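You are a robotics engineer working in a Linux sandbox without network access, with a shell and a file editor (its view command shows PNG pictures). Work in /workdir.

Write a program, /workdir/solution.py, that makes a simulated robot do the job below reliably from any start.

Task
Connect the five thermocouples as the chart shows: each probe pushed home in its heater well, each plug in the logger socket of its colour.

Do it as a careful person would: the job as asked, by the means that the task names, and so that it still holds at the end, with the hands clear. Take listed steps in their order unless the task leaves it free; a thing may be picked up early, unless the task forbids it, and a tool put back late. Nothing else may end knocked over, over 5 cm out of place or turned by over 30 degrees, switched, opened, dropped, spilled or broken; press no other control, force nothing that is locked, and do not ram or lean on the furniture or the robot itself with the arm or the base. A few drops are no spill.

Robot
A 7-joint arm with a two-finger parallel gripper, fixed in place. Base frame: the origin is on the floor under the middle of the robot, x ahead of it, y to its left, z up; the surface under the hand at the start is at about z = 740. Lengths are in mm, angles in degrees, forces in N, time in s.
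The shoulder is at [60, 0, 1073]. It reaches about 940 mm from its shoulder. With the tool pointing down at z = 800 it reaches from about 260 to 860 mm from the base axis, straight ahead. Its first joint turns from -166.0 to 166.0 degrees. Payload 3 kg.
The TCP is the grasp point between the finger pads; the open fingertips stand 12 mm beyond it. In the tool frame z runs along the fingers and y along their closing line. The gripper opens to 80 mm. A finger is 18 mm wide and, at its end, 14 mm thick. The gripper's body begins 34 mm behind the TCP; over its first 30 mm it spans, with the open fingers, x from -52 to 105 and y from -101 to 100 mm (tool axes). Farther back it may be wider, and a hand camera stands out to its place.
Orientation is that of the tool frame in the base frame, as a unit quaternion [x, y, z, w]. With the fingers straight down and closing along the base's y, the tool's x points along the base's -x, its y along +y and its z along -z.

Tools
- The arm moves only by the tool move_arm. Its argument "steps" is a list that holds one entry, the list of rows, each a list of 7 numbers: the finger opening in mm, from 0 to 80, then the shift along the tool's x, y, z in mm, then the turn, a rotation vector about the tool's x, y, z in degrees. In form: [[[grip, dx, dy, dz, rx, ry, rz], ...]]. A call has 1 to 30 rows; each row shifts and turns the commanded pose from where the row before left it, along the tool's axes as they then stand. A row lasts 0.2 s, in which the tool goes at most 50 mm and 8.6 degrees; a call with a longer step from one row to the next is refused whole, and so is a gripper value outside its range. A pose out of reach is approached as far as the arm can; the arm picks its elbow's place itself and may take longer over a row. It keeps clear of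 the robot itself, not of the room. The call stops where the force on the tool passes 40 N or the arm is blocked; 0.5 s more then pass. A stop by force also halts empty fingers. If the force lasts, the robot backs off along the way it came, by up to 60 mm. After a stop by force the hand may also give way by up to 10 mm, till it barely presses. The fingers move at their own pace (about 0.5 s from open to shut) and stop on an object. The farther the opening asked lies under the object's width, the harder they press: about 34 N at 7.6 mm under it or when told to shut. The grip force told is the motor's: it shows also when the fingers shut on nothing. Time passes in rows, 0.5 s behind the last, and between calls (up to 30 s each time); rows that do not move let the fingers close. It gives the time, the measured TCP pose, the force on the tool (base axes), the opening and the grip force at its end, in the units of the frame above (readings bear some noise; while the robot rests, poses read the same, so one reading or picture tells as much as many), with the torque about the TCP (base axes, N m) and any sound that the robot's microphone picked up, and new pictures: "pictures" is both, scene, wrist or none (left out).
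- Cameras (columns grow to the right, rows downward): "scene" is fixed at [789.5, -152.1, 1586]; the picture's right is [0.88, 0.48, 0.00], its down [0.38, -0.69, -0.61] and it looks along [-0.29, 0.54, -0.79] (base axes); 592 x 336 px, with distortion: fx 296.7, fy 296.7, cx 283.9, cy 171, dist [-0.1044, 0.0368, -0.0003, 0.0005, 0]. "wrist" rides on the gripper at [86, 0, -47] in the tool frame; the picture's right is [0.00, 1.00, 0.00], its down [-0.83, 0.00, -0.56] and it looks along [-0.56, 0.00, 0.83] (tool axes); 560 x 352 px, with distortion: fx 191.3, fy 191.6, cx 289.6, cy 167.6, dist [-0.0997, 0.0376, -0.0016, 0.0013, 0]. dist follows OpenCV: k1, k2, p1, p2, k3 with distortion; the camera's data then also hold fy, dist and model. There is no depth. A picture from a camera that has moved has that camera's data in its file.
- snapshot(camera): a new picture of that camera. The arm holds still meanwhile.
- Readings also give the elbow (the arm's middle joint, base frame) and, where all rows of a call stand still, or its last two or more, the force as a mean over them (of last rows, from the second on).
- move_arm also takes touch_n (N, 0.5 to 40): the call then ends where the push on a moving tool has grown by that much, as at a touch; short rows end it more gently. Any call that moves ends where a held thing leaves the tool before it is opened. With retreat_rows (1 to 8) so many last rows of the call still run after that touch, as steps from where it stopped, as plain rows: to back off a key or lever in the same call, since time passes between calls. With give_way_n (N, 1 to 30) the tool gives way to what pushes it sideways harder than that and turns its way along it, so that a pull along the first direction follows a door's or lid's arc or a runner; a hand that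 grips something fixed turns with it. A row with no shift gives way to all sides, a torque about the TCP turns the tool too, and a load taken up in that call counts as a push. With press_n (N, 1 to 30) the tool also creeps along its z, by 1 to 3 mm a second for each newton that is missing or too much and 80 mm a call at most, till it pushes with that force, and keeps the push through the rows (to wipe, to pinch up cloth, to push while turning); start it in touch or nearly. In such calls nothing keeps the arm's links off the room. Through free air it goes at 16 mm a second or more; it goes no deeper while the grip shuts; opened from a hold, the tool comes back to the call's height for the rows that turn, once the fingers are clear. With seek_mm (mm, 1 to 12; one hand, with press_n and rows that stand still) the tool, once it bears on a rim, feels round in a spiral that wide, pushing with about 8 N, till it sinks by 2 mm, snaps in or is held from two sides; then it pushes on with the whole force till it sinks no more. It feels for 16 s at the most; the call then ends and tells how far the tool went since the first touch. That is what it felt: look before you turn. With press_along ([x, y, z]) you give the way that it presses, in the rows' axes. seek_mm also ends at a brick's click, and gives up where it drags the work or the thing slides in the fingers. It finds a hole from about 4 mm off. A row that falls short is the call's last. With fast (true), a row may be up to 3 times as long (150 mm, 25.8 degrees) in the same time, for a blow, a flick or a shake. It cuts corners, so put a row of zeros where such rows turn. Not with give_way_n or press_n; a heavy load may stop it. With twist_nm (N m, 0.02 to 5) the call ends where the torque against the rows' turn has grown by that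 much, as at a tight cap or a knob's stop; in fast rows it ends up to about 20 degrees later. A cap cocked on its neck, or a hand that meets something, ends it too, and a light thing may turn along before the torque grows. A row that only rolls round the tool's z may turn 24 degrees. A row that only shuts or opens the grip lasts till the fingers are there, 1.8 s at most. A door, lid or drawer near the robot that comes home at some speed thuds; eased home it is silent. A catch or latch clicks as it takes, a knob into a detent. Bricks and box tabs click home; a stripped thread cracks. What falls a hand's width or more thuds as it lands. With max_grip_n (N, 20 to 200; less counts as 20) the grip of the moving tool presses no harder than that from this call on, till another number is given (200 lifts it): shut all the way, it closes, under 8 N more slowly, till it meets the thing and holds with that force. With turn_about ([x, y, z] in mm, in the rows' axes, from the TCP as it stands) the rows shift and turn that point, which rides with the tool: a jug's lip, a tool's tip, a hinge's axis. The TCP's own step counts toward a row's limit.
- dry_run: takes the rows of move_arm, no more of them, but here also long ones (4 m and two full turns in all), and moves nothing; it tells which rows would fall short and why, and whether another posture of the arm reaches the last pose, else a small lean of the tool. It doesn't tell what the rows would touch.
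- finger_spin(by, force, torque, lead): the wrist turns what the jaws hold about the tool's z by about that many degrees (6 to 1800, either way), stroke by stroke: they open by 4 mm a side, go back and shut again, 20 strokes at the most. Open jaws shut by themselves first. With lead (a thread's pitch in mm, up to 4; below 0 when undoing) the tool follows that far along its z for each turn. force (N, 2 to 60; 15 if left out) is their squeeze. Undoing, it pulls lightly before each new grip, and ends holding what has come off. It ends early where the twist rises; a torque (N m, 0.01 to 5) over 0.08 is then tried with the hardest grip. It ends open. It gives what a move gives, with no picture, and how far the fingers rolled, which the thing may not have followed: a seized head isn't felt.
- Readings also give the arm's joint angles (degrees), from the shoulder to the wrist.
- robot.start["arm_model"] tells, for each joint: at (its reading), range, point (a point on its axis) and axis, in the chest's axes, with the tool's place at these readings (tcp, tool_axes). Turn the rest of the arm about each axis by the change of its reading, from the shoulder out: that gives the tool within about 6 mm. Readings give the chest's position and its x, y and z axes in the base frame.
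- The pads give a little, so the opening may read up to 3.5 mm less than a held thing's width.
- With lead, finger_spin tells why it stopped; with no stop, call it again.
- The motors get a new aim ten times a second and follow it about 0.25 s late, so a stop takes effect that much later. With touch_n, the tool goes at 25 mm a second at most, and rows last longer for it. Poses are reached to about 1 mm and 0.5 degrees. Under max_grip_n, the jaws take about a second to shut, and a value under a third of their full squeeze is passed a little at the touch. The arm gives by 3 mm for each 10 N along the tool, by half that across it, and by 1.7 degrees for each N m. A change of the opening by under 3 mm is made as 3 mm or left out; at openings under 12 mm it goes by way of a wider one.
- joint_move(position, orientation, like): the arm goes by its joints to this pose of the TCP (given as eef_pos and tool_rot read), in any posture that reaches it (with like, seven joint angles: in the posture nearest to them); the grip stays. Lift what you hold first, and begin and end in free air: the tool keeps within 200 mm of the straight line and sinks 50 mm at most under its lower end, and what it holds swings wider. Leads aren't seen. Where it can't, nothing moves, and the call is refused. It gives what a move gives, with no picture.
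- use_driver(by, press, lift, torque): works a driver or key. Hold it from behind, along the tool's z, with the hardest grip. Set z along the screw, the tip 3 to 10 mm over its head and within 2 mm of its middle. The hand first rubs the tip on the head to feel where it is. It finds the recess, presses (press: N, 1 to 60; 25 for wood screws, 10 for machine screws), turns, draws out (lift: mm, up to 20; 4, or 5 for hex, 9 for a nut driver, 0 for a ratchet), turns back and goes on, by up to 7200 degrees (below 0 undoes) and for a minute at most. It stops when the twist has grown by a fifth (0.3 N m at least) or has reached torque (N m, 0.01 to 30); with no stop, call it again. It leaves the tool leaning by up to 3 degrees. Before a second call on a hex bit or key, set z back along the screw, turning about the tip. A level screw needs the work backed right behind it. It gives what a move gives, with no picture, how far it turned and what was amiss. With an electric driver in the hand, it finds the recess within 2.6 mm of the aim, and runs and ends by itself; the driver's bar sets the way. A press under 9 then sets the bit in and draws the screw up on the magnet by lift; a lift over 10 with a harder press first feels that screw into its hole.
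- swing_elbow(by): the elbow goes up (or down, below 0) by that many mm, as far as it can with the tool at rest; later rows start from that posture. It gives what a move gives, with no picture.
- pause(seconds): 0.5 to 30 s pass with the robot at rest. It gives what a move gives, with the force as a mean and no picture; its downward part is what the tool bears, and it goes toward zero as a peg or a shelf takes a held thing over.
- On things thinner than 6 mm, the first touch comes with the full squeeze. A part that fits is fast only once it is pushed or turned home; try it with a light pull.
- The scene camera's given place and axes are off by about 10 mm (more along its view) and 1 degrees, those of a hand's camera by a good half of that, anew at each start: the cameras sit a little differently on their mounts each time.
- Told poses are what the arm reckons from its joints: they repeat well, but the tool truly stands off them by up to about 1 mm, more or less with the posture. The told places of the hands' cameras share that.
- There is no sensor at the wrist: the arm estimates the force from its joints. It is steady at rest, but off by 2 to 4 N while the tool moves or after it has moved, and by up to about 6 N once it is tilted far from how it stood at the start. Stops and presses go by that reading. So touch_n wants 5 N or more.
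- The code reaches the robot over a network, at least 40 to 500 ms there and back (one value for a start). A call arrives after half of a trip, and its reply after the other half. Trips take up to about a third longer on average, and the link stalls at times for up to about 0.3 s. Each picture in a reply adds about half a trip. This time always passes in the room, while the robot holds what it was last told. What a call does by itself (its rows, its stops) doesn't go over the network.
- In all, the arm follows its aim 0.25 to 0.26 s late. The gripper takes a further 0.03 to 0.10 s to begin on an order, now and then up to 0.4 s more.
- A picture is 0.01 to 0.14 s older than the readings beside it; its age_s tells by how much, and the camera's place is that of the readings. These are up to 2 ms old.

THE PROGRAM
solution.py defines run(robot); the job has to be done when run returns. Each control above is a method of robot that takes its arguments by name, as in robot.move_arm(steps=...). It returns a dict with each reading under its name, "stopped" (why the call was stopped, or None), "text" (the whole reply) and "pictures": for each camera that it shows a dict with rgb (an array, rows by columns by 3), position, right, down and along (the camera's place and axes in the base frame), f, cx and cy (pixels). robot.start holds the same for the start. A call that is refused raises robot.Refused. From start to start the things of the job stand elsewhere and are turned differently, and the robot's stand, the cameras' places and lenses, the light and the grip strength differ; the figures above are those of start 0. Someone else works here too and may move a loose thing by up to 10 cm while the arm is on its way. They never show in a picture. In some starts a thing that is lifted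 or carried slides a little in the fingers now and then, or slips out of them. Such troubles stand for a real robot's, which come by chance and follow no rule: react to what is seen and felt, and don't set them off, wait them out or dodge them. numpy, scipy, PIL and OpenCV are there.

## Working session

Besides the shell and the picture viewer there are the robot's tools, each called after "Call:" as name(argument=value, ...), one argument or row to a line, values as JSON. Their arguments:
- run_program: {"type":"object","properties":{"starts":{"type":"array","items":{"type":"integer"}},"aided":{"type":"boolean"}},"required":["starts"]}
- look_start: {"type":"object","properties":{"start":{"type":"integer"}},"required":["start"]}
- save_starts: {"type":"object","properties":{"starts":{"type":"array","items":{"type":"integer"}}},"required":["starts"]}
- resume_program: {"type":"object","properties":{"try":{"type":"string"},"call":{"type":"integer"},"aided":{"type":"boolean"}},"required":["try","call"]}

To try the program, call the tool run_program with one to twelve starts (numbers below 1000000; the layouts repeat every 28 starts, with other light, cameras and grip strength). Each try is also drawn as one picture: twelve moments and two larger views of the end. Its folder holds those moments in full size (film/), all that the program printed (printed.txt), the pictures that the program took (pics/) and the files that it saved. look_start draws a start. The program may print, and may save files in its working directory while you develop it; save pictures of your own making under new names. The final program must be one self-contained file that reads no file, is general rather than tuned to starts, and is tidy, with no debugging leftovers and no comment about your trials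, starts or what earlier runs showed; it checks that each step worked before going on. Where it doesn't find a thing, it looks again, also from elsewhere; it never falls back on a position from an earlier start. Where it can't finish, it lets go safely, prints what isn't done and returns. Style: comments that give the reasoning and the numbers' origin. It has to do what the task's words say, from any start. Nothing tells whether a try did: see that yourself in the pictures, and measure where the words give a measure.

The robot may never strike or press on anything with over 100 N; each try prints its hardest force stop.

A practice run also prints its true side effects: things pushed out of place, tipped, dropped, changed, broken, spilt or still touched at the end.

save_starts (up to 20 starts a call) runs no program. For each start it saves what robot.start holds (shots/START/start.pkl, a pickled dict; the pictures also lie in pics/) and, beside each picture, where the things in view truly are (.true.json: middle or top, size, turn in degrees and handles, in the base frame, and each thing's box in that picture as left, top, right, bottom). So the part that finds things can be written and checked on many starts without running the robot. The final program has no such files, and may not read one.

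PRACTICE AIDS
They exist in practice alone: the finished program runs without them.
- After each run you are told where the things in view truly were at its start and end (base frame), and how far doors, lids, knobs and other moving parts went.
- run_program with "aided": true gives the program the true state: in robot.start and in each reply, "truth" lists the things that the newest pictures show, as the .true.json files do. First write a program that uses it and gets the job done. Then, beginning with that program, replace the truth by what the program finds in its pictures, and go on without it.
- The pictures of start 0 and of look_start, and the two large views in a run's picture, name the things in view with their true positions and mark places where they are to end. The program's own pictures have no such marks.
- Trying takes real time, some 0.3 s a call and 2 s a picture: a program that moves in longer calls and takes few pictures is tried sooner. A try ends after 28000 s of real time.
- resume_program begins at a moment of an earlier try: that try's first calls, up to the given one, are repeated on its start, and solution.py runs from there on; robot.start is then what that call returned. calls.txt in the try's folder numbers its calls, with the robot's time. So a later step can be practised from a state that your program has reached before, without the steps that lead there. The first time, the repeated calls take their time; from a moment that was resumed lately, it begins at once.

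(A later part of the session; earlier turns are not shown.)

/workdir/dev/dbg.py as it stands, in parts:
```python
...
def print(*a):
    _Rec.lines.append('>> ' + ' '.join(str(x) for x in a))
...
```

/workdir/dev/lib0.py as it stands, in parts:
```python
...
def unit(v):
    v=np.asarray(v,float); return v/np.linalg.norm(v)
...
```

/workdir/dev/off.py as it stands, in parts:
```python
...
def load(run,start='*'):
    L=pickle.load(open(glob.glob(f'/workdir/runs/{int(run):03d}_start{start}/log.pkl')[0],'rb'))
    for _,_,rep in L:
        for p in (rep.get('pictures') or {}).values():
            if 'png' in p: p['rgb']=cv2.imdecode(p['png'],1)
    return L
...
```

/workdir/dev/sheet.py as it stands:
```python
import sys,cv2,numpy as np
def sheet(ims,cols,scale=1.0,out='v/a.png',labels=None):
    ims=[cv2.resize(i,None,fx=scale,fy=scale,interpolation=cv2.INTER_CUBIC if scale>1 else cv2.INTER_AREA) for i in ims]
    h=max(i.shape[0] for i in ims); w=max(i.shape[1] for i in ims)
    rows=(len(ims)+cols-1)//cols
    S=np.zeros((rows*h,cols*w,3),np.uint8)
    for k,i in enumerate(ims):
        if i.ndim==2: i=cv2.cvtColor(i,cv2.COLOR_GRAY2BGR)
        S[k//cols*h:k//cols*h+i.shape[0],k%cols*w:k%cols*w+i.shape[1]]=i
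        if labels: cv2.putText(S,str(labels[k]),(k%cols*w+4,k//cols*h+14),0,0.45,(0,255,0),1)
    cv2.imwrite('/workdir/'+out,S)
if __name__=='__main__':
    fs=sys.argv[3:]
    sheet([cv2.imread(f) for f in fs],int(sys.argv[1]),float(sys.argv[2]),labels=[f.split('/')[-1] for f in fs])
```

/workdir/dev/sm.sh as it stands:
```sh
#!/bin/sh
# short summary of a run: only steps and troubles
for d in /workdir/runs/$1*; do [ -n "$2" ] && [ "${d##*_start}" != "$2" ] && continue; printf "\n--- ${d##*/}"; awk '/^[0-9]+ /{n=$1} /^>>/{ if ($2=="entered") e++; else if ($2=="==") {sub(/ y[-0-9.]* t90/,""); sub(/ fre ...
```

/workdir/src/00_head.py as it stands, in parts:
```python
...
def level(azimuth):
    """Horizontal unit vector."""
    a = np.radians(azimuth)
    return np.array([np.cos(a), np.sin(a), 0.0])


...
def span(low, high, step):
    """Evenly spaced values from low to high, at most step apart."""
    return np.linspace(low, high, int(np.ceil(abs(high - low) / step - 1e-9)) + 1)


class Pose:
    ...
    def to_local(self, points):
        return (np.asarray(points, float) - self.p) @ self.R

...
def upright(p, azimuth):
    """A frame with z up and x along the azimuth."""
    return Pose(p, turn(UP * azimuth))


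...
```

Call:
run_program(
  starts=[119,127,511,519,528,524],
  aided=true,
)

```text
start 119: the program ran to its end; ended at 1225 s after 386 calls; force stops 0; side effects: none; picture: runs/038_start119/film.png
truly, at the start (base frame, mm): yellow thermocouple lead middle [627.0, 31.0, 744.0]; thermocouple plug middle [731.0, 118.0, 746.0], turned -58.0 degrees; thermocouple probe middle [760.0, 84.0, 747.0], turned -60.0 degrees; black thermocouple lead middle [280.0, 425.0, 743.0]; thermocouple plug middle [399.0, 490.0, 746.0], turned -53.0 degrees; thermocouple probe middle [377.0, 528.0, 747.0], turned -50.0 degrees; blue thermocouple lead middle [301.0, 619.0, 742.0]; thermocouple plug middle [428.0, 674.0, 746.0], turned -43.0 degrees; thermocouple probe middle [399.0, 708.0, 747.0], turned -43.0 degrees; purple thermocouple lead middle [594.0, 27.0, 744.0]; thermocouple plug middle [604.0, 161.0, 746.0], turned -17.0 degrees; thermocouple probe middle [649.0, 159.0, 747.0], turned -15.0 degrees; orange thermocouple lead middle [234.0, 447.0, 743.0]; thermocouple plug middle [319.0, 554.0, 746.0], turned -33.0 degrees; thermocouple probe middle [283.0, 578.0, 747.0], turned -26.0 degrees
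truly, at the end (base frame, mm): yellow thermocouple lead middle [499.0, 311.0, 816.0]; thermocouple plug middle [396.0, 360.0, 776.0], turned -45.0 degrees; thermocouple probe middle [597.0, 369.0, 837.0], turned 130.0 degrees; black thermocouple lead middle [448.0, 383.0, 827.0]; thermocouple plug middle [430.0, 326.0, 776.0], turned -45.0 degrees; thermocouple probe middle [508.0, 458.0, 837.0], turned -10.0 degrees; blue thermocouple lead middle [520.0, 336.0, 831.0]; thermocouple plug middle [463.0, 293.0, 776.0], turned -45.0 degrees; thermocouple probe middle [627.0, 339.0, 837.0], turned 143.0 degrees; purple thermocouple lead middle [495.0, 346.0, 834.0]; thermocouple plug middle [496.0, 260.0, 776.0], turned -45.0 degrees; thermocouple probe middle [538.0, 428.0, 837.0], turned 137.0 degrees; orange thermocouple lead middle [496.0, 332.0, 820.0]; thermocouple plug middle [529.0, 227.0, 776.0], turned -46.0 degrees; thermocouple probe middle [568.0, 398.0, 837.0], turned 165.0 degrees
>> All five thermocouples are connected. real 1843

start 127: the program ran to its end; ended at 1281 s after 382 calls; force stops 0; side effects: none; picture: runs/038_start127/film.png
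truly, at the start (base frame, mm): yellow thermocouple lead middle [617.0, 261.0, 742.0]; thermocouple plug middle [746.0, 306.0, 746.0], turned -80.0 degrees; thermocouple probe middle [759.0, 264.0, 747.0], turned -80.0 degrees; black thermocouple lead middle [294.0, 478.0, 742.0]; thermocouple plug middle [385.0, 580.0, 747.0], turned -33.0 degrees; thermocouple probe middle [351.0, 608.0, 747.0], turned -33.0 degrees; blue thermocouple lead middle [93.0, 758.0, 742.0]; thermocouple plug middle [228.0, 779.0, 746.0], turned -72.0 degrees; thermocouple probe middle [219.0, 822.0, 747.0], turned -72.0 degrees; purple thermocouple lead middle [723.0, 290.0, 747.0]; thermocouple plug middle [746.0, 423.0, 746.0], turned -20.0 degrees; thermocouple probe middle [789.0, 413.0, 747.0], turned -20.0 degrees; orange thermocouple lead middle [396.0, 616.0, 742.0]; thermocouple plug middle [468.0, 732.0, 746.0], turned -23.0 degrees; thermocouple probe middle [429.0, 754.0, 747.0], turned -23.0 degrees
truly, at the end (base frame, mm): yellow thermocouple lead middle [522.0, 494.0, 821.0]; thermocouple plug middle [431.0, 537.0, 776.0], turned -45.0 degrees; thermocouple probe middle [633.0, 546.0, 837.0], turned 137.0 degrees; black thermocouple lead middle [465.0, 599.0, 793.0]; thermocouple plug middle [465.0, 503.0, 776.0], turned -45.0 degrees; thermocouple probe middle [544.0, 635.0, 837.0], turned 140.0 degrees; blue thermocouple lead middle [551.0, 516.0, 826.0]; thermocouple plug middle [498.0, 470.0, 776.0], turned -45.0 degrees; thermocouple probe middle [662.0, 516.0, 837.0], turned 138.0 degrees; purple thermocouple lead middle [496.0, 434.0, 753.0]; thermocouple plug middle [615.0, 370.0, 746.0], turned -115.0 degrees; thermocouple probe middle [600.0, 347.0,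 747.0], turned -128.0 degrees; orange thermocouple lead middle [531.0, 492.0, 817.0]; thermocouple plug middle [564.0, 404.0, 776.0], turned -45.0 degrees; thermocouple probe middle [603.0, 575.0, 837.0], turned 131.0 degrees
>> Not home: purple plug, purple probe real 1593

start 511: the program ran to its end; ended at 1037 s after 308 calls; force stops 0; side effects: none; picture: runs/038_start511/film.png
truly, at the start (base frame, mm): yellow thermocouple lead middle [627.0, 31.0, 744.0]; thermocouple plug middle [731.0, 118.0, 746.0], turned -58.0 degrees; thermocouple probe middle [760.0, 84.0, 747.0], turned -60.0 degrees; black thermocouple lead middle [280.0, 425.0, 743.0]; thermocouple plug middle [399.0, 490.0, 746.0], turned -53.0 degrees; thermocouple probe middle [377.0, 528.0, 747.0], turned -50.0 degrees; blue thermocouple lead middle [301.0, 619.0, 742.0]; thermocouple plug middle [428.0, 674.0, 746.0], turned -43.0 degrees; thermocouple probe middle [399.0, 708.0, 747.0], turned -43.0 degrees; purple thermocouple lead middle [594.0, 27.0, 744.0]; thermocouple plug middle [604.0, 161.0, 746.0], turned -17.0 degrees; thermocouple probe middle [649.0, 159.0, 747.0], turned -15.0 degrees; orange thermocouple lead middle [234.0, 447.0, 743.0]; thermocouple plug middle [319.0, 554.0, 746.0], turned -33.0 degrees; thermocouple probe middle [283.0, 578.0, 747.0], turned -26.0 degrees
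truly, at the end (base frame, mm): yellow thermocouple lead middle [500.0, 314.0, 814.0]; thermocouple plug middle [396.0, 360.0, 776.0], turned -45.0 degrees; thermocouple probe middle [597.0, 369.0, 837.0], turned 124.0 degrees; black thermocouple lead middle [474.0, 364.0, 832.0]; thermocouple plug middle [430.0, 326.0, 776.0], turned -45.0 degrees; thermocouple probe middle [508.0, 458.0, 837.0], turned -106.0 degrees; blue thermocouple lead middle [525.0, 318.0, 830.0]; thermocouple plug middle [463.0, 293.0, 776.0], turned -45.0 degrees; thermocouple probe middle [627.0, 339.0, 837.0], turned 145.0 degrees; purple thermocouple lead middle [554.0, 296.0, 831.0]; thermocouple plug middle [496.0, 260.0, 776.0], turned -45.0 degrees; thermocouple probe middle [538.0, 428.0, 837.0], turned 135.0 degrees; orange thermocouple lead middle [495.0, 320.0, 821.0]; thermocouple plug middle [529.0, 227.0, 776.0], turned -45.0 degrees; thermocouple probe middle [568.0, 398.0, 837.0], turned 133.0 degrees
>> All five thermocouples are connected. real 1531

start 519: the program ran to its end; ended at 987 s after 331 calls; force stops 0; side effects: none; picture: runs/038_start519/film.png
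truly, at the start (base frame, mm): yellow thermocouple lead middle [617.0, 261.0, 742.0]; thermocouple plug middle [746.0, 306.0, 746.0], turned -80.0 degrees; thermocouple probe middle [759.0, 264.0, 747.0], turned -80.0 degrees; black thermocouple lead middle [294.0, 478.0, 742.0]; thermocouple plug middle [385.0, 580.0, 747.0], turned -33.0 degrees; thermocouple probe middle [351.0, 608.0, 747.0], turned -33.0 degrees; blue thermocouple lead middle [93.0, 758.0, 742.0]; thermocouple plug middle [228.0, 779.0, 746.0], turned -72.0 degrees; thermocouple probe middle [219.0, 822.0, 747.0], turned -72.0 degrees; purple thermocouple lead middle [723.0, 290.0, 747.0]; thermocouple plug middle [746.0, 423.0, 746.0], turned -20.0 degrees; thermocouple probe middle [789.0, 413.0, 747.0], turned -20.0 degrees; orange thermocouple lead middle [396.0, 616.0, 742.0]; thermocouple plug middle [468.0, 732.0, 746.0], turned -23.0 degrees; thermocouple probe middle [429.0, 754.0, 747.0], turned -23.0 degrees
truly, at the end (base frame, mm): yellow thermocouple lead middle [526.0, 486.0, 816.0]; thermocouple plug middle [431.0, 537.0, 776.0], turned -45.0 degrees; thermocouple probe middle [633.0, 546.0, 837.0], turned 135.0 degrees; black thermocouple lead middle [462.0, 594.0, 795.0]; thermocouple plug middle [464.0, 503.0, 776.0], turned -45.0 degrees; thermocouple probe middle [544.0, 635.0, 837.0], turned 140.0 degrees; blue thermocouple lead middle [555.0, 514.0, 828.0]; thermocouple plug middle [498.0, 470.0, 776.0], turned -45.0 degrees; thermocouple probe middle [662.0, 516.0, 837.0], turned 139.0 degrees; purple thermocouple lead middle [495.0, 442.0, 754.0]; thermocouple plug middle [616.0, 372.0, 746.0], turned -125.0 degrees; thermocouple probe middle [591.0, 357.0,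 747.0], turned -127.0 degrees; orange thermocouple lead middle [516.0, 510.0, 817.0]; thermocouple plug middle [564.0, 404.0, 776.0], turned -45.0 degrees; thermocouple probe middle [603.0, 575.0, 837.0], turned 180.0 degrees
>> Not home: purple plug, purple probe real 1356

start 528: the program ran to its end; ended at 1134 s after 359 calls; force stops 0; side effects: none; picture: runs/038_start528/film.png
truly, at the start (base frame, mm): yellow thermocouple lead middle [654.0, 222.0, 742.0]; thermocouple plug middle [743.0, 325.0, 746.0], turned -50.0 degrees; thermocouple probe middle [775.0, 294.0, 747.0], turned -50.0 degrees; black thermocouple lead middle [172.0, 408.0, 742.0]; thermocouple plug middle [269.0, 504.0, 746.0], turned -36.0 degrees; thermocouple probe middle [236.0, 534.0, 747.0], turned -36.0 degrees; blue thermocouple lead middle [129.0, 580.0, 742.0]; thermocouple plug middle [197.0, 699.0, 746.0], turned -20.0 degrees; thermocouple probe middle [157.0, 719.0, 747.0], turned -20.0 degrees; purple thermocouple lead middle [466.0, 96.0, 742.0]; thermocouple plug middle [509.0, 225.0, 746.0], turned -27.0 degrees; thermocouple probe middle [550.0, 210.0, 747.0], turned -27.0 degrees; orange thermocouple lead middle [245.0, 556.0, 742.0]; thermocouple plug middle [321.0, 669.0, 746.0], turned -25.0 degrees; thermocouple probe middle [284.0, 692.0, 747.0], turned -25.0 degrees
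truly, at the end (base frame, mm): yellow thermocouple lead middle [431.0, 385.0, 818.0]; thermocouple plug middle [325.0, 430.0, 776.0], turned -45.0 degrees; thermocouple probe middle [527.0, 439.0, 837.0], turned 106.0 degrees; black thermocouple lead middle [407.0, 411.0, 827.0]; thermocouple plug middle [359.0, 397.0, 776.0], turned -45.0 degrees; thermocouple probe middle [438.0, 528.0, 837.0], turned -47.0 degrees; blue thermocouple lead middle [464.0, 368.0, 826.0]; thermocouple plug middle [392.0, 364.0, 776.0], turned -45.0 degrees; thermocouple probe middle [556.0, 410.0, 837.0], turned -122.0 degrees; purple thermocouple lead middle [413.0, 389.0, 829.0]; thermocouple plug middle [425.0, 331.0, 776.0], turned -45.0 degrees; thermocouple probe middle [467.0, 499.0, 837.0], turned 117.0 degrees; orange thermocouple lead middle [424.0, 383.0, 825.0]; thermocouple plug middle [458.0, 297.0, 776.0], turned -45.0 degrees; thermocouple probe middle [497.0, 469.0, 837.0], turned 139.0 degrees
>> All five thermocouples are connected. real 1619

start 524: the program ran to its end; ended at 1074 s after 342 calls; force stops 0; side effects: none; picture: runs/038_start524/film.png
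truly, at the start (base frame, mm): yellow thermocouple lead middle [631.0, -6.0, 741.0]; thermocouple plug middle [709.0, 105.0, 746.0], turned -44.0 degrees; thermocouple probe middle [744.0, 78.0, 747.0], turned -44.0 degrees; black thermocouple lead middle [268.0, 380.0, 742.0]; thermocouple plug middle [363.0, 479.0, 746.0], turned -35.0 degrees; thermocouple probe middle [330.0, 508.0, 747.0], turned -35.0 degrees; blue thermocouple lead middle [367.0, 609.0, 742.0]; thermocouple plug middle [430.0, 730.0, 746.0], turned -19.0 degrees; thermocouple probe middle [390.0, 749.0, 747.0], turned -19.0 degrees; purple thermocouple lead middle [633.0, 134.0, 742.0]; thermocouple plug middle [682.0, 261.0, 746.0], turned -30.0 degrees; thermocouple probe middle [722.0, 244.0, 747.0], turned -30.0 degrees; orange thermocouple lead middle [330.0, 550.0, 744.0]; thermocouple plug middle [464.0, 586.0, 746.0], turned -49.0 degrees; thermocouple probe middle [439.0, 623.0, 747.0], turned -49.0 degrees
truly, at the end (base frame, mm): yellow thermocouple lead middle [535.0, 346.0, 816.0]; thermocouple plug middle [432.0, 395.0, 776.0], turned -45.0 degrees; thermocouple probe middle [633.0, 404.0, 837.0], turned 136.0 degrees; black thermocouple lead middle [465.0, 437.0, 820.0]; thermocouple plug middle [465.0, 362.0, 776.0], turned -45.0 degrees; thermocouple probe middle [544.0, 493.0, 837.0], turned 164.0 degrees; blue thermocouple lead middle [558.0, 367.0, 830.0]; thermocouple plug middle [498.0, 328.0, 776.0], turned -45.0 degrees; thermocouple probe middle [663.0, 374.0, 837.0], turned 146.0 degrees; purple thermocouple lead middle [595.0, 333.0, 836.0]; thermocouple plug middle [531.0, 295.0, 776.0], turned -45.0 degrees; thermocouple probe middle [574.0, 463.0, 837.0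], turned 132.0 degrees; orange thermocouple lead middle [534.0, 358.0, 822.0]; thermocouple plug middle [565.0, 262.0, 776.0], turned -45.0 degrees; thermocouple probe middle [603.0, 433.0, 837.0], turned 135.0 degrees
>> All five thermocouples are connected. real 1482
```

```bash
cd /workdir/dev; ./sm.sh 038 127; ./sm.sh 038 519; cat mp.py off.py
```

```text
--- 038_start127
21 black plug [-17 157 6] 12 0.71 free 85 y-33 t89 | 26 shift [-100 80 6] 15 w 34 | 31 black plug: the hand was stopped in row 6: the held thing left the tool; the commanded pos
36 black plug [-19 168 6] 19 0.73 free 85 y-27 t89 | 39 shift [-120 80 6] 0 w 34 | 40 black plug: it is not where it was seen
45 black plug [-19 169 6] 19 0.73 free 85 y-27 t89 | 47 shift [-120 80 6] 0 w 34.0
60 black plug [-118 80 6] 17 0.79 | e1 snap | e0 snap out 0.0
77 black park [-32 199 7] 12 0.8 gap 3 | 82 shift [-60 240 7] 0 w 14.0
95 yellow plug [44 -289 6] -36 0.86 free 8 | 96 tow [-22 -245 12] [-82 57 0]
107 yellow plug [-47 -248 6] -56 0.86 free 56 | e1 snap | e0 snap out 0.0
124 yellow park [-2 -276 7] -69 0.87 gap 404
127 orange plug [150 205 6] 22 0.84 | 128 tow [-61 134 12] [-76 -26 0]
139 orange plug [72 172 6] 25 0.84 | 144 shift [20 320 6] 0 w 34.0
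157 orange plug [22 317 6] 36 0.86 | e1 snap | e0 snap out 0.5
174 blue plug [14 411 6] -26 0.79 | e1 snap | e0 snap out 0.5
192 purple plug [-2 -150 6] -69 0.69 free 92 | 192 purple plug: there is no way to take it
197 purple plug [-2 -150 6] -70 0.68 free 98 | 197 purple plug: there is no way to take it
202 blue probe [-2 357 7] 59 0.83 | e1 snap out -0.2
222 orange probe [40 208 7] 35 0.87 | 227 shift [-80 160 7] -45 w 14.0
240 orange probe [-75 160 7] 25 0.87 | 245 shift [-120 260 7] 60 w 14.0
260 orange probe [-118 257 7] 85 0.87 y39 t89 | e1 snap out -0.2
277 yellow probe [-2 -277 7] -68 0.87 | 285 yellow probe: the hand was stopped in row 7: the held thing left the tool; the commanded p
292 black probe [-59 239 7] 26 0.84 | e1 snap out -0.8
311 yellow probe [27 -211 12] -50 0.87 y-98 t82 | 316 shift [-120 -240 7] -15 w 14.0
329 yellow probe [-117 -240 7] -70 0.86 | e1 snap out -0.5
353 purple plug [-1 -149 6] -69 0.74 free 88 T[1 -3 -1] | 353 purple plug: there is no way to take it
358 purple plug [-1 -149 6] -69 0.72 free 82 | 358 purple plug: there is no way to take it
368 purple plug [-1 -149 6] -70 0.72 free 77 | 368 purple plug: there is no way to take it
373 purple plug [-1 -150 6] -70 0.74 free 76 T[0 -3 -1] | 373 purple plug: there is no way to take it out -0.8 | 382 Not home: purple plug, purple probe

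--- 038_start519
21 black plug [-18 157 7] 13 0.77 free 85 y-33 t89 | 26 shift [-100 80 6] 15 w 34.0
41 black plug [-99 80 7] 25 0.82 | e1 snap | e0 snap out 0.5
58 black park [-33 199 7] 12 0.82 gap 3 | 63 shift [-60 240 7] 0 w 14.0
76 yellow plug [44 -289 7] -36 0.9 free 8 | 77 tow [-22 -244 12] [-82 57 0]
90 yellow plug [-47 -247 7] -54 0.89 free 56 | e1 NOSNAP | e0 snap out 0.0
107 yellow park [-2 -276 7] -68 0.91 gap 404
110 orange plug [149 205 7] 23 0.88 | 111 tow [-63 133 12] [-76 -26 0]
122 orange plug [74 173 7] 23 0.89 | 127 shift [20 320 6] 0 w 34.0
140 orange plug [21 318 7] 31 0.9 | e1 NOSNAP | e0 snap out 0.5
157 blue plug [12 411 7] -26 0.85 | e1 snap | e0 snap out 0.0
175 purple plug [-3 -150 7] -71 0.74 free 104 | 175 purple plug: there is no way to take it
180 purple plug [-3 -150 7] -70 0.73 free 104 | 180 purple plug: there is no way to take it
185 blue probe [-3 357 7] 60 0.9 | e1 snap out 0.5
205 orange probe [33 209 7] 40 0.91 | 210 shift [-80 160 7] -45 w 14.0
223 orange probe [-81 161 7] 32 0.91 | 228 shift [-120 100 7] -75 w 14.0
241 orange probe [-117 104 7] -9 0.91 | e1 snap out 0.2
260 yellow probe [-1 -276 7] -68 0.9 | e1 snap out 0.0
278 black probe [-58 239 7] 25 0.85 | e1 snap out 0 out -0.2
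303 purple plug [1 -148 7] -79 0.8 T[3 -1 -1] | 303 purple plug: there is no way to take it
308 purple plug [1 -148 7] -79 0.8 free 118 | 308 purple plug: there is no way to take it
318 purple plug [1 -148 7] -78 0.81 free 117 | 318 purple plug: there is no way to take it
323 purple plug [1 -148 7] -78 0.8 | 323 purple plug: there is no way to take it | 331 Not home: purple plug, purple probe
from off import *
# mp.py RUN COLS SCALE start:call[s] ...
run,cols,k=sys.argv[1],int(sys.argv[2]),float(sys.argv[3]); ims=[]; Ls={}
for a in sys.argv[4:]:
    st,c=a.split(':'); L=Ls.get(st) or Ls.setdefault(st,pickle.load(open(glob.glob(f'/workdir/runs/{int(run):03d}_start{st}/log.pkl')[0],'rb')))
    cam='scene' if c.endswith('s') else 'wrist'; i=int(c.rstrip('s'))
    while not (L[i][2].get('pictures') or {}).get(cam): i-=1
    im=cv2.imdecode(L[i][2]['pictures'][cam]['png'],1)[...,::-1].copy(); im=cv2.resize(im,(int(560*k),int(352*k)),interpolation=cv2.INTER_CUBIC)
    cv2.putText(im,f'{st}:{i}',(4,16),0,.55,(0,0,255),2); ims.append(im)
    if len(Ls)>2: Ls={st:L}
while len(ims)%cols: ims.append(ims[0]*0)
cv2.imwrite('/workdir/v/a.png',np.vstack([np.hstack(ims[i:i+cols]) for i in range(0,len(ims),cols)]))
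import sys,pickle,glob,json,time
sys.path.insert(0,'/workdir/dev')
from sheet import sheet
for _f in sorted(glob.glob('/workdir/src/*.py')): exec(compile(open(_f).read(),_f,'exec'))
def load(run,start='*'):
    L=pickle.load(open(glob.glob(f'/workdir/runs/{int(run):03d}_start{start}/log.pkl')[0],'rb'))
    for _,_,rep in L:
        for p in (rep.get('pictures') or {}).values():
            if 'png' in p: p['rgb']=cv2.imdecode(p['png'],1)
    return L
def wview(rep,mount=None):
    return View(rep['pictures']['wrist'],mount,Pose(rep['eef_pos'],Rotation.from_quat(rep['tool_rot']).as_matrix()),rep['gripper_width'])
def bgr(a): return np.uint8(np.clip(a,0,255))[...,::-1].copy()
class Replay:
    """Feeds logged replies back, to rebuild Arm and Bench offline."""
    class Refused(Exception): pass
    def __init__(s,L): s.L=L; s.start=L[0][2]; s.i=0
    def __getattr__(s,name):
        def call(**kw):
            s.i+=1; assert s.L[s.i][0]==name,(s.i,name,s.L[s.i][0]); return s.L[s.i][2]
        return call
def bench_of(run,start):
    import os,types
    f=f'/workdir/dev/cache/b{run}_{start}.pkl'; L=load(run,start)
    if not os.path.exists(f):
        arm=Arm(Replay(L)); b=Bench(arm)
        pickle.dump({k:(v.p,v.R) if isinstance(v,Pose) else v for k,v in dict(logger=b.logger,heater=b.heater,chart=b.chart,socket_of=b.socket_of,well_of=b.well_of,mount=arm.mount).items()},open(f,'wb'))
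    d=pickle.load(open(f,'rb'))
    return L,types.SimpleNamespace(**{k:Pose(*v) if isinstance(v,tuple) else v for k,v in d.items()})
BGR=dict(black=(0,255,0),yellow=(0,255,255),orange=(0,128,255),blue=(255,128,0),purple=(255,0,200))
def paint(s):
    im=np.zeros(s.rgb.shape)
    for c,e in s.looks.items(): im+=np.nan_to_num(e)[...,None]*BGR[c]
    im+=np.isnan(s.looks['black'])[...,None]*40+np.isnan(s.looks['blue'])[...,None]*40
    return np.uint8(np.clip(im,0,255))
def draw(s,parts=(),cables=(),k=2):
    im=cv2.resize(bgr(s.view.rgb),None,fx=k,fy=k,interpolation=cv2.INTER_CUBIC)
    P=lambda q:np.int32(np.round(((np.clip(q,-999,1999)+.5)*k-.5)*8))
    for p in parts:
        if p is None: continue
        cv2.polylines(im,[P(s.outline(p.shape,p.pose)[1])],True,(0,255,0),1,cv2.LINE_AA,3)
        cv2.polylines(im,[P(s.view.pixels(p.pose.to_world([[p.shape.half[0],0,0],[p.shape.half[0]+p.shape.nose,0,0]])))],False,(0,0,255),1,cv2.LINE_AA,3)
    for c in cables:
        for q in P(s.view.pixels(c)): cv2.circle(im,tuple(map(int,q)),8,(255,255,255),-1,cv2.LINE_AA,3)
    return im
def debug(*a): pass
def truly(*a): return ''
PICTURES=SPARE='wrist'
def pose_of(r): return Pose(r['eef_pos'],Rotation.from_quat(r['tool_rot']).as_matrix())
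def state(run,start,call,n=3):
    """bench, scene, room and arm stop as they were at the survey that ended with this call"""
    import re
    L,b=bench_of(run,start)
    idx=[i for i in range(call+1) if (L[i][2].get('pictures') or {}).get('wrist') and not (i+1<=call and L[i+1][0]=='joint_move')][-n:]
    sc=Scene([Sight(wview(L[i][2],b.mount),b) for i in idx],b); room=Room(b); k=None; c=0
    for l in open(glob.glob(f'/workdir/runs/{int(run):03d}_start{start}/trace.txt')[0]):
        if l[0].isdigit(): c=int(l.split()[0])
        if c>call: break
        if l.startswith('>> =='): w=l.split(); k=(w[2],PLUG if w[3]=='plug' else PROBE)
        if l.startswith('>> pushed') and 'snap' in l: room.seated[k]=room.seat(*k)
    for key in itertools.product(COLOURS,(PLUG,PROBE)):
        if key not in room.seated:
            p=sc.find(*key)
            if p: room.loose[key]=p
    P=pose_of(L[idx[-1]][2])
    return L,b,sc,room,(P,winding(P)),room.loose.get(k)
```

```bash
cd /workdir/dev; rm -f ../v/a.png; python3 mp.py 38 3 1.0 519:76 519:90 519:107 519:175 519:174 519:303
```

```text
(no output)
```

View /workdir/v/a.png

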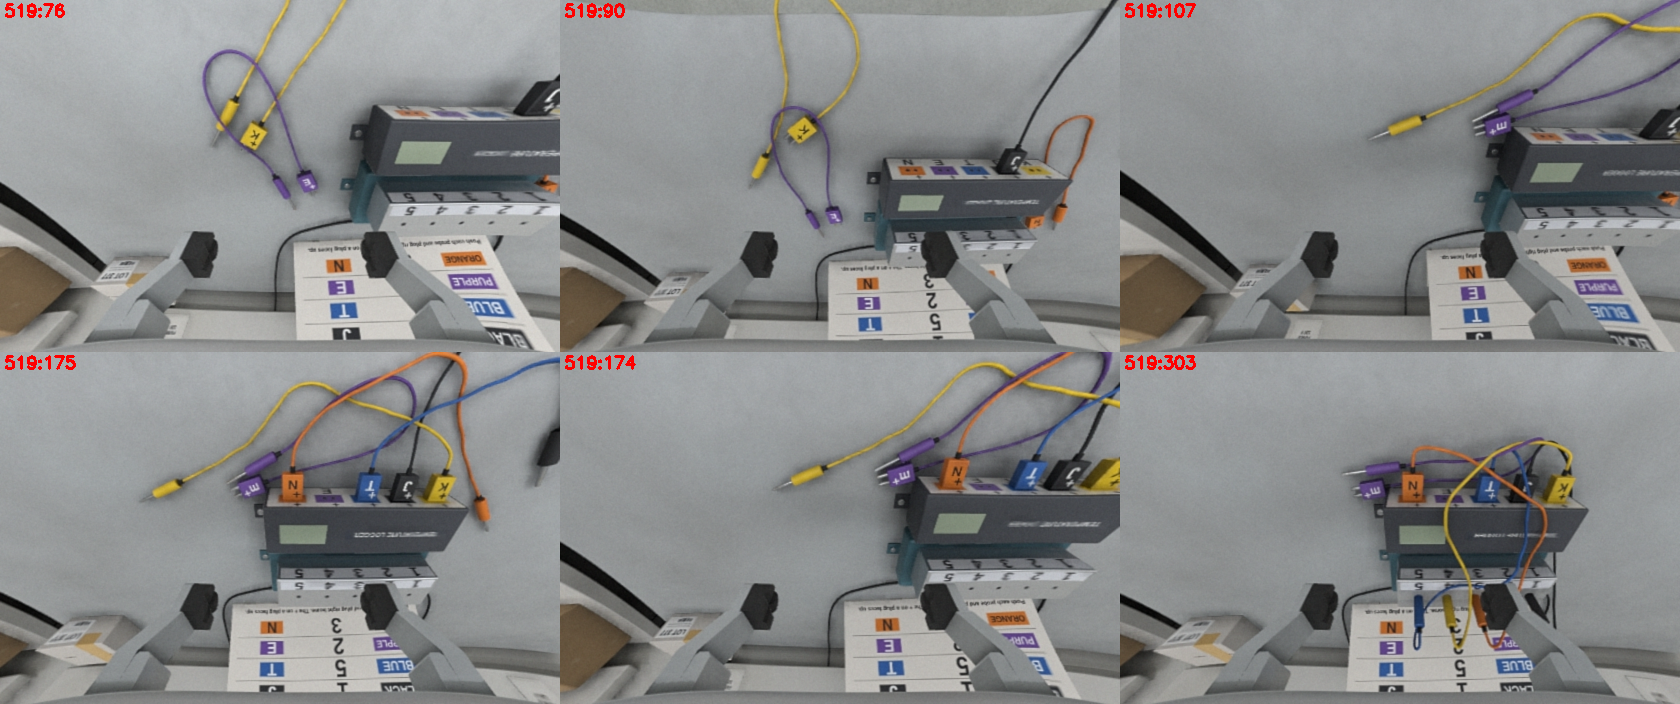

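```bash
cd /workdir; ls shots | tr '\n' ' '; ls shots/15 shots/15/pics; python3 - <<'E'
import json,glob
t=json.load(open(glob.glob('/workdir/shots/15/pics/*scene*.true.json')[0]))
for x in (t if isinstance(t,list) else t['things']): print(str(x)[:230])
E
grep -h outward runs/038*/trace.txt; ls runs/*/log.pkl | wc -l; ls runs/*/log.pkl | sed 's/runs.//; s/.log.pkl//' | tr '\n' ' '
```

```text
0 1 10 11 12 13 14 15 16 17 18 19 2 20 21 22 23 24 25 26 27 3 4 5 6 7 8 9 shots/15:
pics
start.pkl

shots/15/pics:
000_scene.json
000_scene.png
000_scene.true.json
000_wrist.json
000_wrist.png
000_wrist.true.json
{'name': 'yellow thermocouple lead', 'centre': [618.0, 261.0, 742.0], 'corners': [[720.0, 301.0, 746.0], [530.0, 259.0, 742.0], [535.0, 228.0, 742.0], [717.0, 256.0, 747.0]], 'top_z': 747.0, 'box': [320, 268, 411, 294]}
{'name': 'thermocouple plug', 'centre': [746.0, 306.0, 746.0], 'size': [25.0, 13.0, 57.0], 'yaw': -80.0, 'tilt': 90, 'foot_top_z': [740.0, 753.0], 'box': [409, 262, 435, 274]}
{'name': 'thermocouple probe', 'centre': [759.0, 264.0, 747.0], 'size': [14.0, 14.0, 89.0], 'yaw': -80.0, 'tilt': 90, 'foot_top_z': [740.0, 754.0], 'box': [410, 281, 450, 289]}
{'name': 'black thermocouple lead', 'centre': [294.0, 478.0, 742.0], 'corners': [[371.0, 558.0, 747.0], [328.0, 572.0, 747.0], [231.0, 415.0, 734.0], [259.0, 396.0, 735.0]], 'top_z': 747.0, 'box': [208, 173, 272, 220]}
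{'name': 'thermocouple plug', 'centre': [385.0, 580.0, 747.0], 'size': [25.0, 13.0, 57.0], 'yaw': -33.0, 'tilt': 89, 'foot_top_z': [740.0, 754.0], 'box': [270, 167, 287, 180]}
{'name': 'thermocouple probe', 'centre': [351.0, 608.0, 747.0], 'size': [14.0, 14.0, 89.0], 'yaw': -33.0, 'tilt': 90, 'foot_top_z': [740.0, 754.0], 'box': [257, 158, 279, 174]}
{'name': 'blue thermocouple lead', 'centre': [93.0, 758.0, 742.0], 'corners': [[179.0, 809.0, 747.0], [5.0, 748.0, 742.0], [15.0, 719.0, 742.0], [203.0, 771.0, 746.0]], 'top_z': 747.0, 'box': [167, 123, 230, 137]}
{'name': 'thermocouple plug', 'centre': [228.0, 779.0, 746.0], 'size': [25.0, 13.0, 57.0], 'yaw': -72.0, 'tilt': 90, 'foot_top_z': [740.0, 753.0], 'box': [230, 125, 248, 133]}
{'name': 'thermocouple probe', 'centre': [219.0, 822.0, 747.0], 'size': [14.0, 14.0, 89.0], 'yaw': -72.0, 'tilt': 90, 'foot_top_z': [740.0, 754.0], 'box': [226, 119, 253, 124]}
{'name': 'purple thermocouple lead', 'centre': [723.0, 290.0, 747.0], 'corners': [[774.0, 372.0, 747.0], [737.0, 398.0, 746.0], [674.0, 232.0, 744.0], [723.0, 210.0, 745.0]], 'top_z': 756.0, 'box': [389, 235, 433, 309]}
{'name': 'thermocouple plug', 'centre': [746.0, 423.0, 746.0], 'size': [25.0, 13.0, 57.0], 'yaw': -20.0, 'tilt': 90, 'foot_top_z': [740.0, 753.0], 'box': [408, 220, 423, 237]}
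{'name': 'thermocouple probe', 'centre': [789.0, 412.0, 747.0], 'size': [14.0, 14.0, 89.0], 'yaw': -20.0, 'tilt': 90, 'foot_top_z': [740.0, 754.0], 'box': [428, 220, 438, 247]}
{'name': 'orange thermocouple lead', 'centre': [396.0, 616.0, 742.0], 'corners': [[458.0, 708.0, 746.0], [413.0, 715.0, 747.0], [348.0, 544.0, 742.0], [380.0, 531.0, 742.0]], 'top_z': 747.0, 'box': [262, 145, 308, 187]}
{'name': 'thermocouple plug', 'centre': [468.0, 732.0, 746.0], 'size': [25.0, 13.0, 57.0], 'yaw': -23.0, 'tilt': 90, 'foot_top_z': [740.0, 753.0], 'box': [305, 138, 318, 149]}
{'name': 'thermocouple probe', 'centre': [430.0, 754.0, 747.0], 'size': [14.0, 14.0, 89.0], 'yaw': -23.0, 'tilt': 90, 'foot_top_z': [740.0, 754.0], 'box': [293, 131, 307, 146]}
>> outward {'black': 228, 'yellow': -308, 'orange': 286, 'blue': 372, 'purple': -211}
>> outward {'black': 155, 'yellow': -247, 'orange': 229, 'blue': 424, 'purple': -292}
>> outward {'black': 228, 'yellow': -307, 'orange': 285, 'blue': 372, 'purple': -211}
>> outward {'black': 155, 'yellow': -248, 'orange': 227, 'blue': 424, 'purple': -292}
>> outward {'black': 201, 'yellow': -311, 'orange': 265, 'blue': 367, 'purple': -226}
>> outward {'black': 188, 'yellow': -340, 'orange': 279, 'blue': 350, 'purple': -191}
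49
004_start2 005_start2 006_start2 007_start2 008_start1 008_start2 008_start9 009_start0 009_start1 009_start2 009_start3 009_start4 009_start5 009_start6 009_start7 010_start6 011_start6 012_start0 012_start2 012_start3 012_start4 012_start6 012_start9 013_start1 013_start10 013_start2 013_start3 013_start4 013_start5 013_start6 015_start0 016_start0 017_start0 023_start20 024_start20 025_start20 026_start20 028_start8 030_start1 031_start18 032_start18 035_start108 036_start114 038_start119 038_start127 038_start511 038_start519 038_start524 038_start528 
```

```bash
cd /workdir/dev; cat t44.py | head -40; ls -t *.py | head -5; python3 - <<'E'
import pickle
d=pickle.load(open('loggers.pkl','rb')); print(type(d), list(d.items())[:3] if isinstance(d,dict) else d[:3])
E
```

```text
from off import *
lg=pickle.load(open('loggers.pkl','rb')); ims=[]
for s in range(28):
    p,az=lg.get((s,'wrist')) or lg[(s,'scene')]; L=upright(p,az)
    v=View(pickle.load(open(f'/workdir/shots/{s}/start.pkl','rb'))['pictures']['scene'])
    im=bgr(v.at(grid(L.p,-L.y,-L.x,np.linspace(-500,460,400),np.linspace(-300,260,233))))
    ims.append(im)
sheet(ims,4,1,labels=list(range(28)))
t44.py
final_b.py
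pre.py
mkres2.py
t43.py
<class 'dict'> [((0, 'wrist'), (array([441.8370491, 381.8370491, 740.       ]), 45.00000000000001)), ((0, 'scene'), (array([481.8370491, 389.8370491, 740.       ]), 45.00000000000001)), ((1, 'wrist'), (array([405.8370491, 445.8370491, 740.       ]), 45.00000000000001))]
```

```bash
cd /workdir/dev; cat > t45.py <<'E'
from off import *
lg=pickle.load(open('loggers.pkl','rb'))
def layout(s):
    p,az=lg.get((s,'wrist')) or lg[(s,'scene')]; L=upright(p,az)
    t=json.load(open(f'/workdir/shots/{s}/pics/000_scene.true.json')); t=t if isinstance(t,list) else t['things']
    out={}
    for i,x in enumerate(t):
        if 'lead' in x['name'] and i+2<len(t) and 'plug' in t[i+1]['name'] and 'probe' in t[i+2]['name']:
            c=x['name'].split()[0]; pl,pr=t[i+1],t[i+2]
            def ax(q):
                a=level(q['yaw']+90); return a if a@(np.array(q['centre'])-x['centre'])>0 else -a
            a,b=ax(pl),ax(pr); P=np.array(pl['centre'])-3.5*a; Q=np.array(pr['centre'])-14*b
            t0,t1=P-25*a,Q-30.5*b; w=np.linalg.norm(t0-t1)
            leg=(400-np.pi*w/2)/2
            e0,e1=t0-leg*a,t1-leg*b
            pts=np.r_[[P+32*a-k*a for k in span(0,57+leg,4)],[(e0+e1)/2+(e0-e1)/2*np.cos(f)-unit(a+b)*w/2*np.sin(f) for f in np.linspace(0,np.pi,16)],[e1+k*b for k in span(0,leg+89,4)]]
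            out[c]=dict(plug=L.to_local(P),dir=a@L.R,pts=L.to_local(pts)[:,:2],probe=L.to_local(Q))
    return out
if __name__=='__main__':
  for s in range(28):
    o=layout(s); ow={}
    for c,d in o.items():
        leg=d['plug']-np.outer(span(0,200,10),d['dir']); dist=np.linalg.norm(leg-[-90,0,0],axis=1); ow[c]=np.copysign(dist[0]+dist.min(),leg[0,1])/2
    txt=[]
    names=list(o)
    for i,c in enumerate(names):
        for e in names[i+1:]:
            D=np.linalg.norm(o[c]['pts'][:,None]-o[e]['pts'][None],axis=2).min(1); k=np.flatnonzero(D<5)
            if len(k): txt.append('%s(%d,%d)<%s(%d,%d)@%d'%(c[:3],*o[c]['plug'][:2],e[:3],*o[e]['plug'][:2],4*k[0]))
    print(s,' '.join('%s%d'%(c[:3],v) for c,v in sorted(ow.items(),key=lambda x:x[1])),'|',' '.join(txt))
E
python3 t45.py
```

```text
0 yel-374 pur-225 bla153 ora268 blu386 | 
1 yel-317 pur-231 bla176 ora308 blu379 | 
2 yel-328 pur-217 bla211 ora341 blu422 | 
3 yel-358 pur-179 bla177 ora309 blu372 | 
4 yel-390 pur-191 bla262 ora309 blu387 | 
5 yel-281 pur-175 bla208 ora298 blu436 | 
6 yel-315 pur-213 bla186 ora306 blu438 | yel(204,-260)<pur(53,-176)@192
7 yel-308 pur-210 bla225 ora284 blu368 | yel(45,-313)<pur(-13,-196)@156 bla(74,182)<ora(63,283)@268 blu(224,292)<ora(63,283)@160
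8 yel-288 pur-273 bla215 ora312 blu316 | yel(-1,-274)<pur(157,-201)@0
9 yel-287 pur-187 bla101 ora330 blu387 | yel(217,-227)<pur(55,-197)@272
10 yel-305 pur-175 bla206 ora314 blu416 | 
11 yel-275 pur-176 bla168 ora298 blu414 | bla(2,198)<ora(161,221)@516
12 yel-342 pur-295 bla180 ora271 blu342 | bla(13,172)<ora(124,211)@544
13 yel-270 pur-192 bla262 ora320 blu438 | 
14 yel-305 pur-212 bla204 ora331 blu462 | 
15 pur-272 yel-231 bla171 ora236 blu437 | yel(34,-272)<pur(116,-193)@20 bla(-27,173)<ora(138,222)@76
16 yel-299 pur-178 bla217 ora363 blu423 | yel(201,-223)<pur(42,-174)@192
17 yel-235 pur-217 bla224 ora324 blu378 | blu(211,286)<ora(80,278)@96
18 yel-275 pur-233 bla207 blu295 ora329 | yel(91,-286)<pur(82,-183)@140
19 yel-319 pur-198 bla199 ora334 blu339 | blu(119,368)<ora(150,259)@100
20 yel-319 pur-230 bla191 ora255 blu352 | bla(-13,191)<blu(212,320)@524 bla(-13,191)<ora(133,196)@432 blu(212,320)<ora(133,196)@196
21 yel-323 pur-125 bla214 ora365 blu402 | 
22 yel-299 pur-204 bla205 ora343 blu372 | yel(132,-299)<pur(-31,-196)@192 blu(13,357)<ora(160,247)@68
23 yel-311 pur-238 bla192 ora360 blu445 | yel(208,-244)<pur(71,-195)@112
24 yel-331 pur-183 bla191 ora280 blu353 | bla(-11,191)<ora(141,269)@436
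25 yel-327 pur-239 bla259 ora298 blu403 | bla(102,210)<ora(-8,287)@400 blu(92,401)<ora(-8,287)@180
26 yel-283 pur-192 bla205 ora364 blu403 | blu(-23,397)<ora(130,308)@0
27 yel-346 pur-259 bla237 ora345 blu401 | 
```

```bash
cd /workdir/dev; cat > t46.py <<'E'
from t45 import *
for s in range(28):
    o=layout(s); ow={}; nw={}
    for c,d in o.items():
        leg=d['plug']-np.outer(span(0,200,10),d['dir']); dist=np.linalg.norm(leg-[-90,0,0],axis=1); ow[c]=np.copysign(dist[0]+dist.min(),leg[0,1])/2
        nw[c]=(ow[c]+leg[0,1])/2
    a=[c for c,v in sorted(ow.items(),key=lambda x:x[1])]; b=sorted(nw.items(),key=lambda x:x[1])
    print(s,' '.join('%s%d'%(c[:3],v) for c,v in b),'' if a==[c for c,_ in b] else 'CHANGED '+str({c[:3]:o[c]['plug'][:2].round().tolist() for c in o}))
E
python3 t46.py; ./sm.sh 038 119;  ./sm.sh 038 511
```

```text
0 yel-358 pur-221 bla159 ora268 blu377 
1 yel-313 pur-217 bla171 ora291 blu375 
2 yel-304 pur-200 bla198 ora314 blu417 
3 yel-339 pur-184 bla172 ora305 blu309 
4 yel-359 pur-194 bla226 ora298 blu383 
5 yel-288 pur-174 bla195 ora292 blu419 
6 yel-288 pur-194 bla189 ora262 blu408 
7 yel-311 pur-203 bla204 ora283 blu330 
8 yel-281 pur-237 bla208 blu287 ora307 CHANGED {'yel': [-1.0, -275.0], 'bla': [-7.0, 201.0], 'blu': [236.0, 258.0], 'pur': [157.0, -202.0], 'ora': [74.0, 303.0]}
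9 yel-257 pur-192 bla111 ora305 blu388 
10 yel-302 pur-181 bla202 ora306 blu419 
11 yel-274 pur-173 bla183 ora260 blu411 
12 yel-334 pur-255 bla176 ora241 blu362 
13 yel-275 pur-184 bla230 ora312 blu431 
14 yel-302 pur-215 bla193 ora310 blu423 
15 yel-251 pur-232 bla172 ora229 blu432 CHANGED {'yel': [34.0, -272.0], 'bla': [-28.0, 174.0], 'blu': [2.0, 428.0], 'pur': [117.0, -193.0], 'ora': [138.0, 222.0]}
16 yel-261 pur-176 bla212 ora321 blu417 
17 yel-257 pur-208 bla204 ora301 blu332 
18 yel-280 pur-208 bla202 blu263 ora316 
19 yel-315 pur-195 bla191 ora296 blu354 
20 yel-318 pur-209 bla191 ora226 blu336 
21 yel-299 pur-132 bla222 ora321 blu406 
22 yel-299 pur-200 bla192 ora295 blu364 
23 yel-277 pur-217 bla188 ora312 blu419 
24 yel-301 pur-180 bla191 ora275 blu365 
25 yel-309 pur-213 bla234 ora293 blu402 
26 yel-294 pur-183 bla195 ora336 blu400 
27 yel-329 pur-231 bla215 ora297 blu394 

--- 038_start119
21 black plug [78 184 6] -8 0.77 | 26 shift [-80 140 6] 0 w 34.0
40 black plug [-78 138 6] -17 0.81 | e1 snap | e0 snap out 0.0
57 black park [78 227 7] -5 0.88 gap 5 | 62 shift [-60 340 7] 30 w 14.0
75 purple plug [-9 -195 6] 28 0.87 free 174 | e1 snap | e0 snap out 0.0
92 orange plug [66 283 6] 18 0.89 free 193 | e10 NOSNAP | e0 snap out 0.0
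139 orange park [-2 230 7] 56 0.91 free 131 gap 3
142 blue plug [230 293 6] 1 0.86 | e1 NOSNAP | e0 NOSNAP out 4 | e1 snap | e0 snap out 0.5
172 yellow plug [40 -304 6] -36 0.88 | e1 NOSNAP | e0 NOSNAP out 3.5 | e1 snap | e0 snap out 0.0
202 yellow probe [-23 -292 7] -65 0.9 free 168 | e1 snap out 0.0
220 blue probe [139 293 7] 39 0.91 | e1 snap out 0.0
241 orange probe [-88 188 11] 124 0.9 free 191 y91 t82 | 246 shift [-120 220 7] 0 w 14.0
259 orange probe [-117 219 7] 125 0.9 | 264 shift [-120 260 7] 0 w 14.0
279 orange probe [-119 259 7] 124 0.9 | e1 snap out 0.5
296 purple probe [28 -210 7] -23 0.91 | 301 shift [-20 -260 7] 0 w 14.0
314 purple probe [-21 -260 7] -24 0.9 | e1 snap out 0.2
335 black probe [-10 141 20] 114 0.78 y112 t64 | 340 shift [-60 260 7] 0 w 14 | 341 black probe: it is not where it was seen
346 black probe [-14 141 25] 91 0.84 free 96 y112 t64 | 351 shift [-100 240 7] 0 w 14.0
367 black probe [-88 218 7] 126 0.86 | e1 snap out 0 | 386 All five thermocouples are connected.

--- 038_start511
21 black plug [79 184 6] -7 0.74 | 26 shift [-80 140 6] 0 w 34.0
40 black plug [-79 137 6] -18 0.77 | e1 snap | e0 snap out 0.0
57 black park [78 228 7] -5 0.86 gap 3 | 62 shift [160 200 7] -60 w 14.0
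75 purple plug [-9 -195 6] 28 0.84 free 169 | e1 snap | e0 snap out 0.5
92 orange plug [96 298 6] 20 0.87 | e1 snap | e0 snap out 0.0
110 orange park [37 284 7] 60 0.89 gap 12 | 115 shift [-120 240 7] 0 w 14.0
128 blue plug [230 293 6] 1 0.83 | e1 snap | e0 snap out 0.5
146 yellow plug [42 -303 6] -39 0.86 | e1 snap | e0 snap out -0.5
164 yellow probe [-24 -288 7] -66 0.88 free 160 | e1 snap out 0.0
182 blue probe [150 286 7] 48 0.88 | e1 snap out 0.8
203 orange probe [-121 241 9] 59 0.88 | e3 snap out 1.2
230 purple probe [27 -211 7] -21 0.88 | 235 shift [20 -260 7] 15 w 14.0
248 purple probe [20 -260 7] -8 0.88 | e1 snap out 0.2
266 black probe [0 165 7] 48 0.85 | 271 shift [-40 260 7] -15 w 45.0
287 black probe [-37 254 7] 56 0.87 | e1 snap out -0.5 | 308 All five thermocouples are connected.
```

```bash
cd /workdir/dev; rm -f ../v/a.png; python3 mp.py 38 3 0.95 119:20 119:56 119:91 119:138 119:219 119:240 119:278 119:295s 119:334
```

```text
(no output)
```

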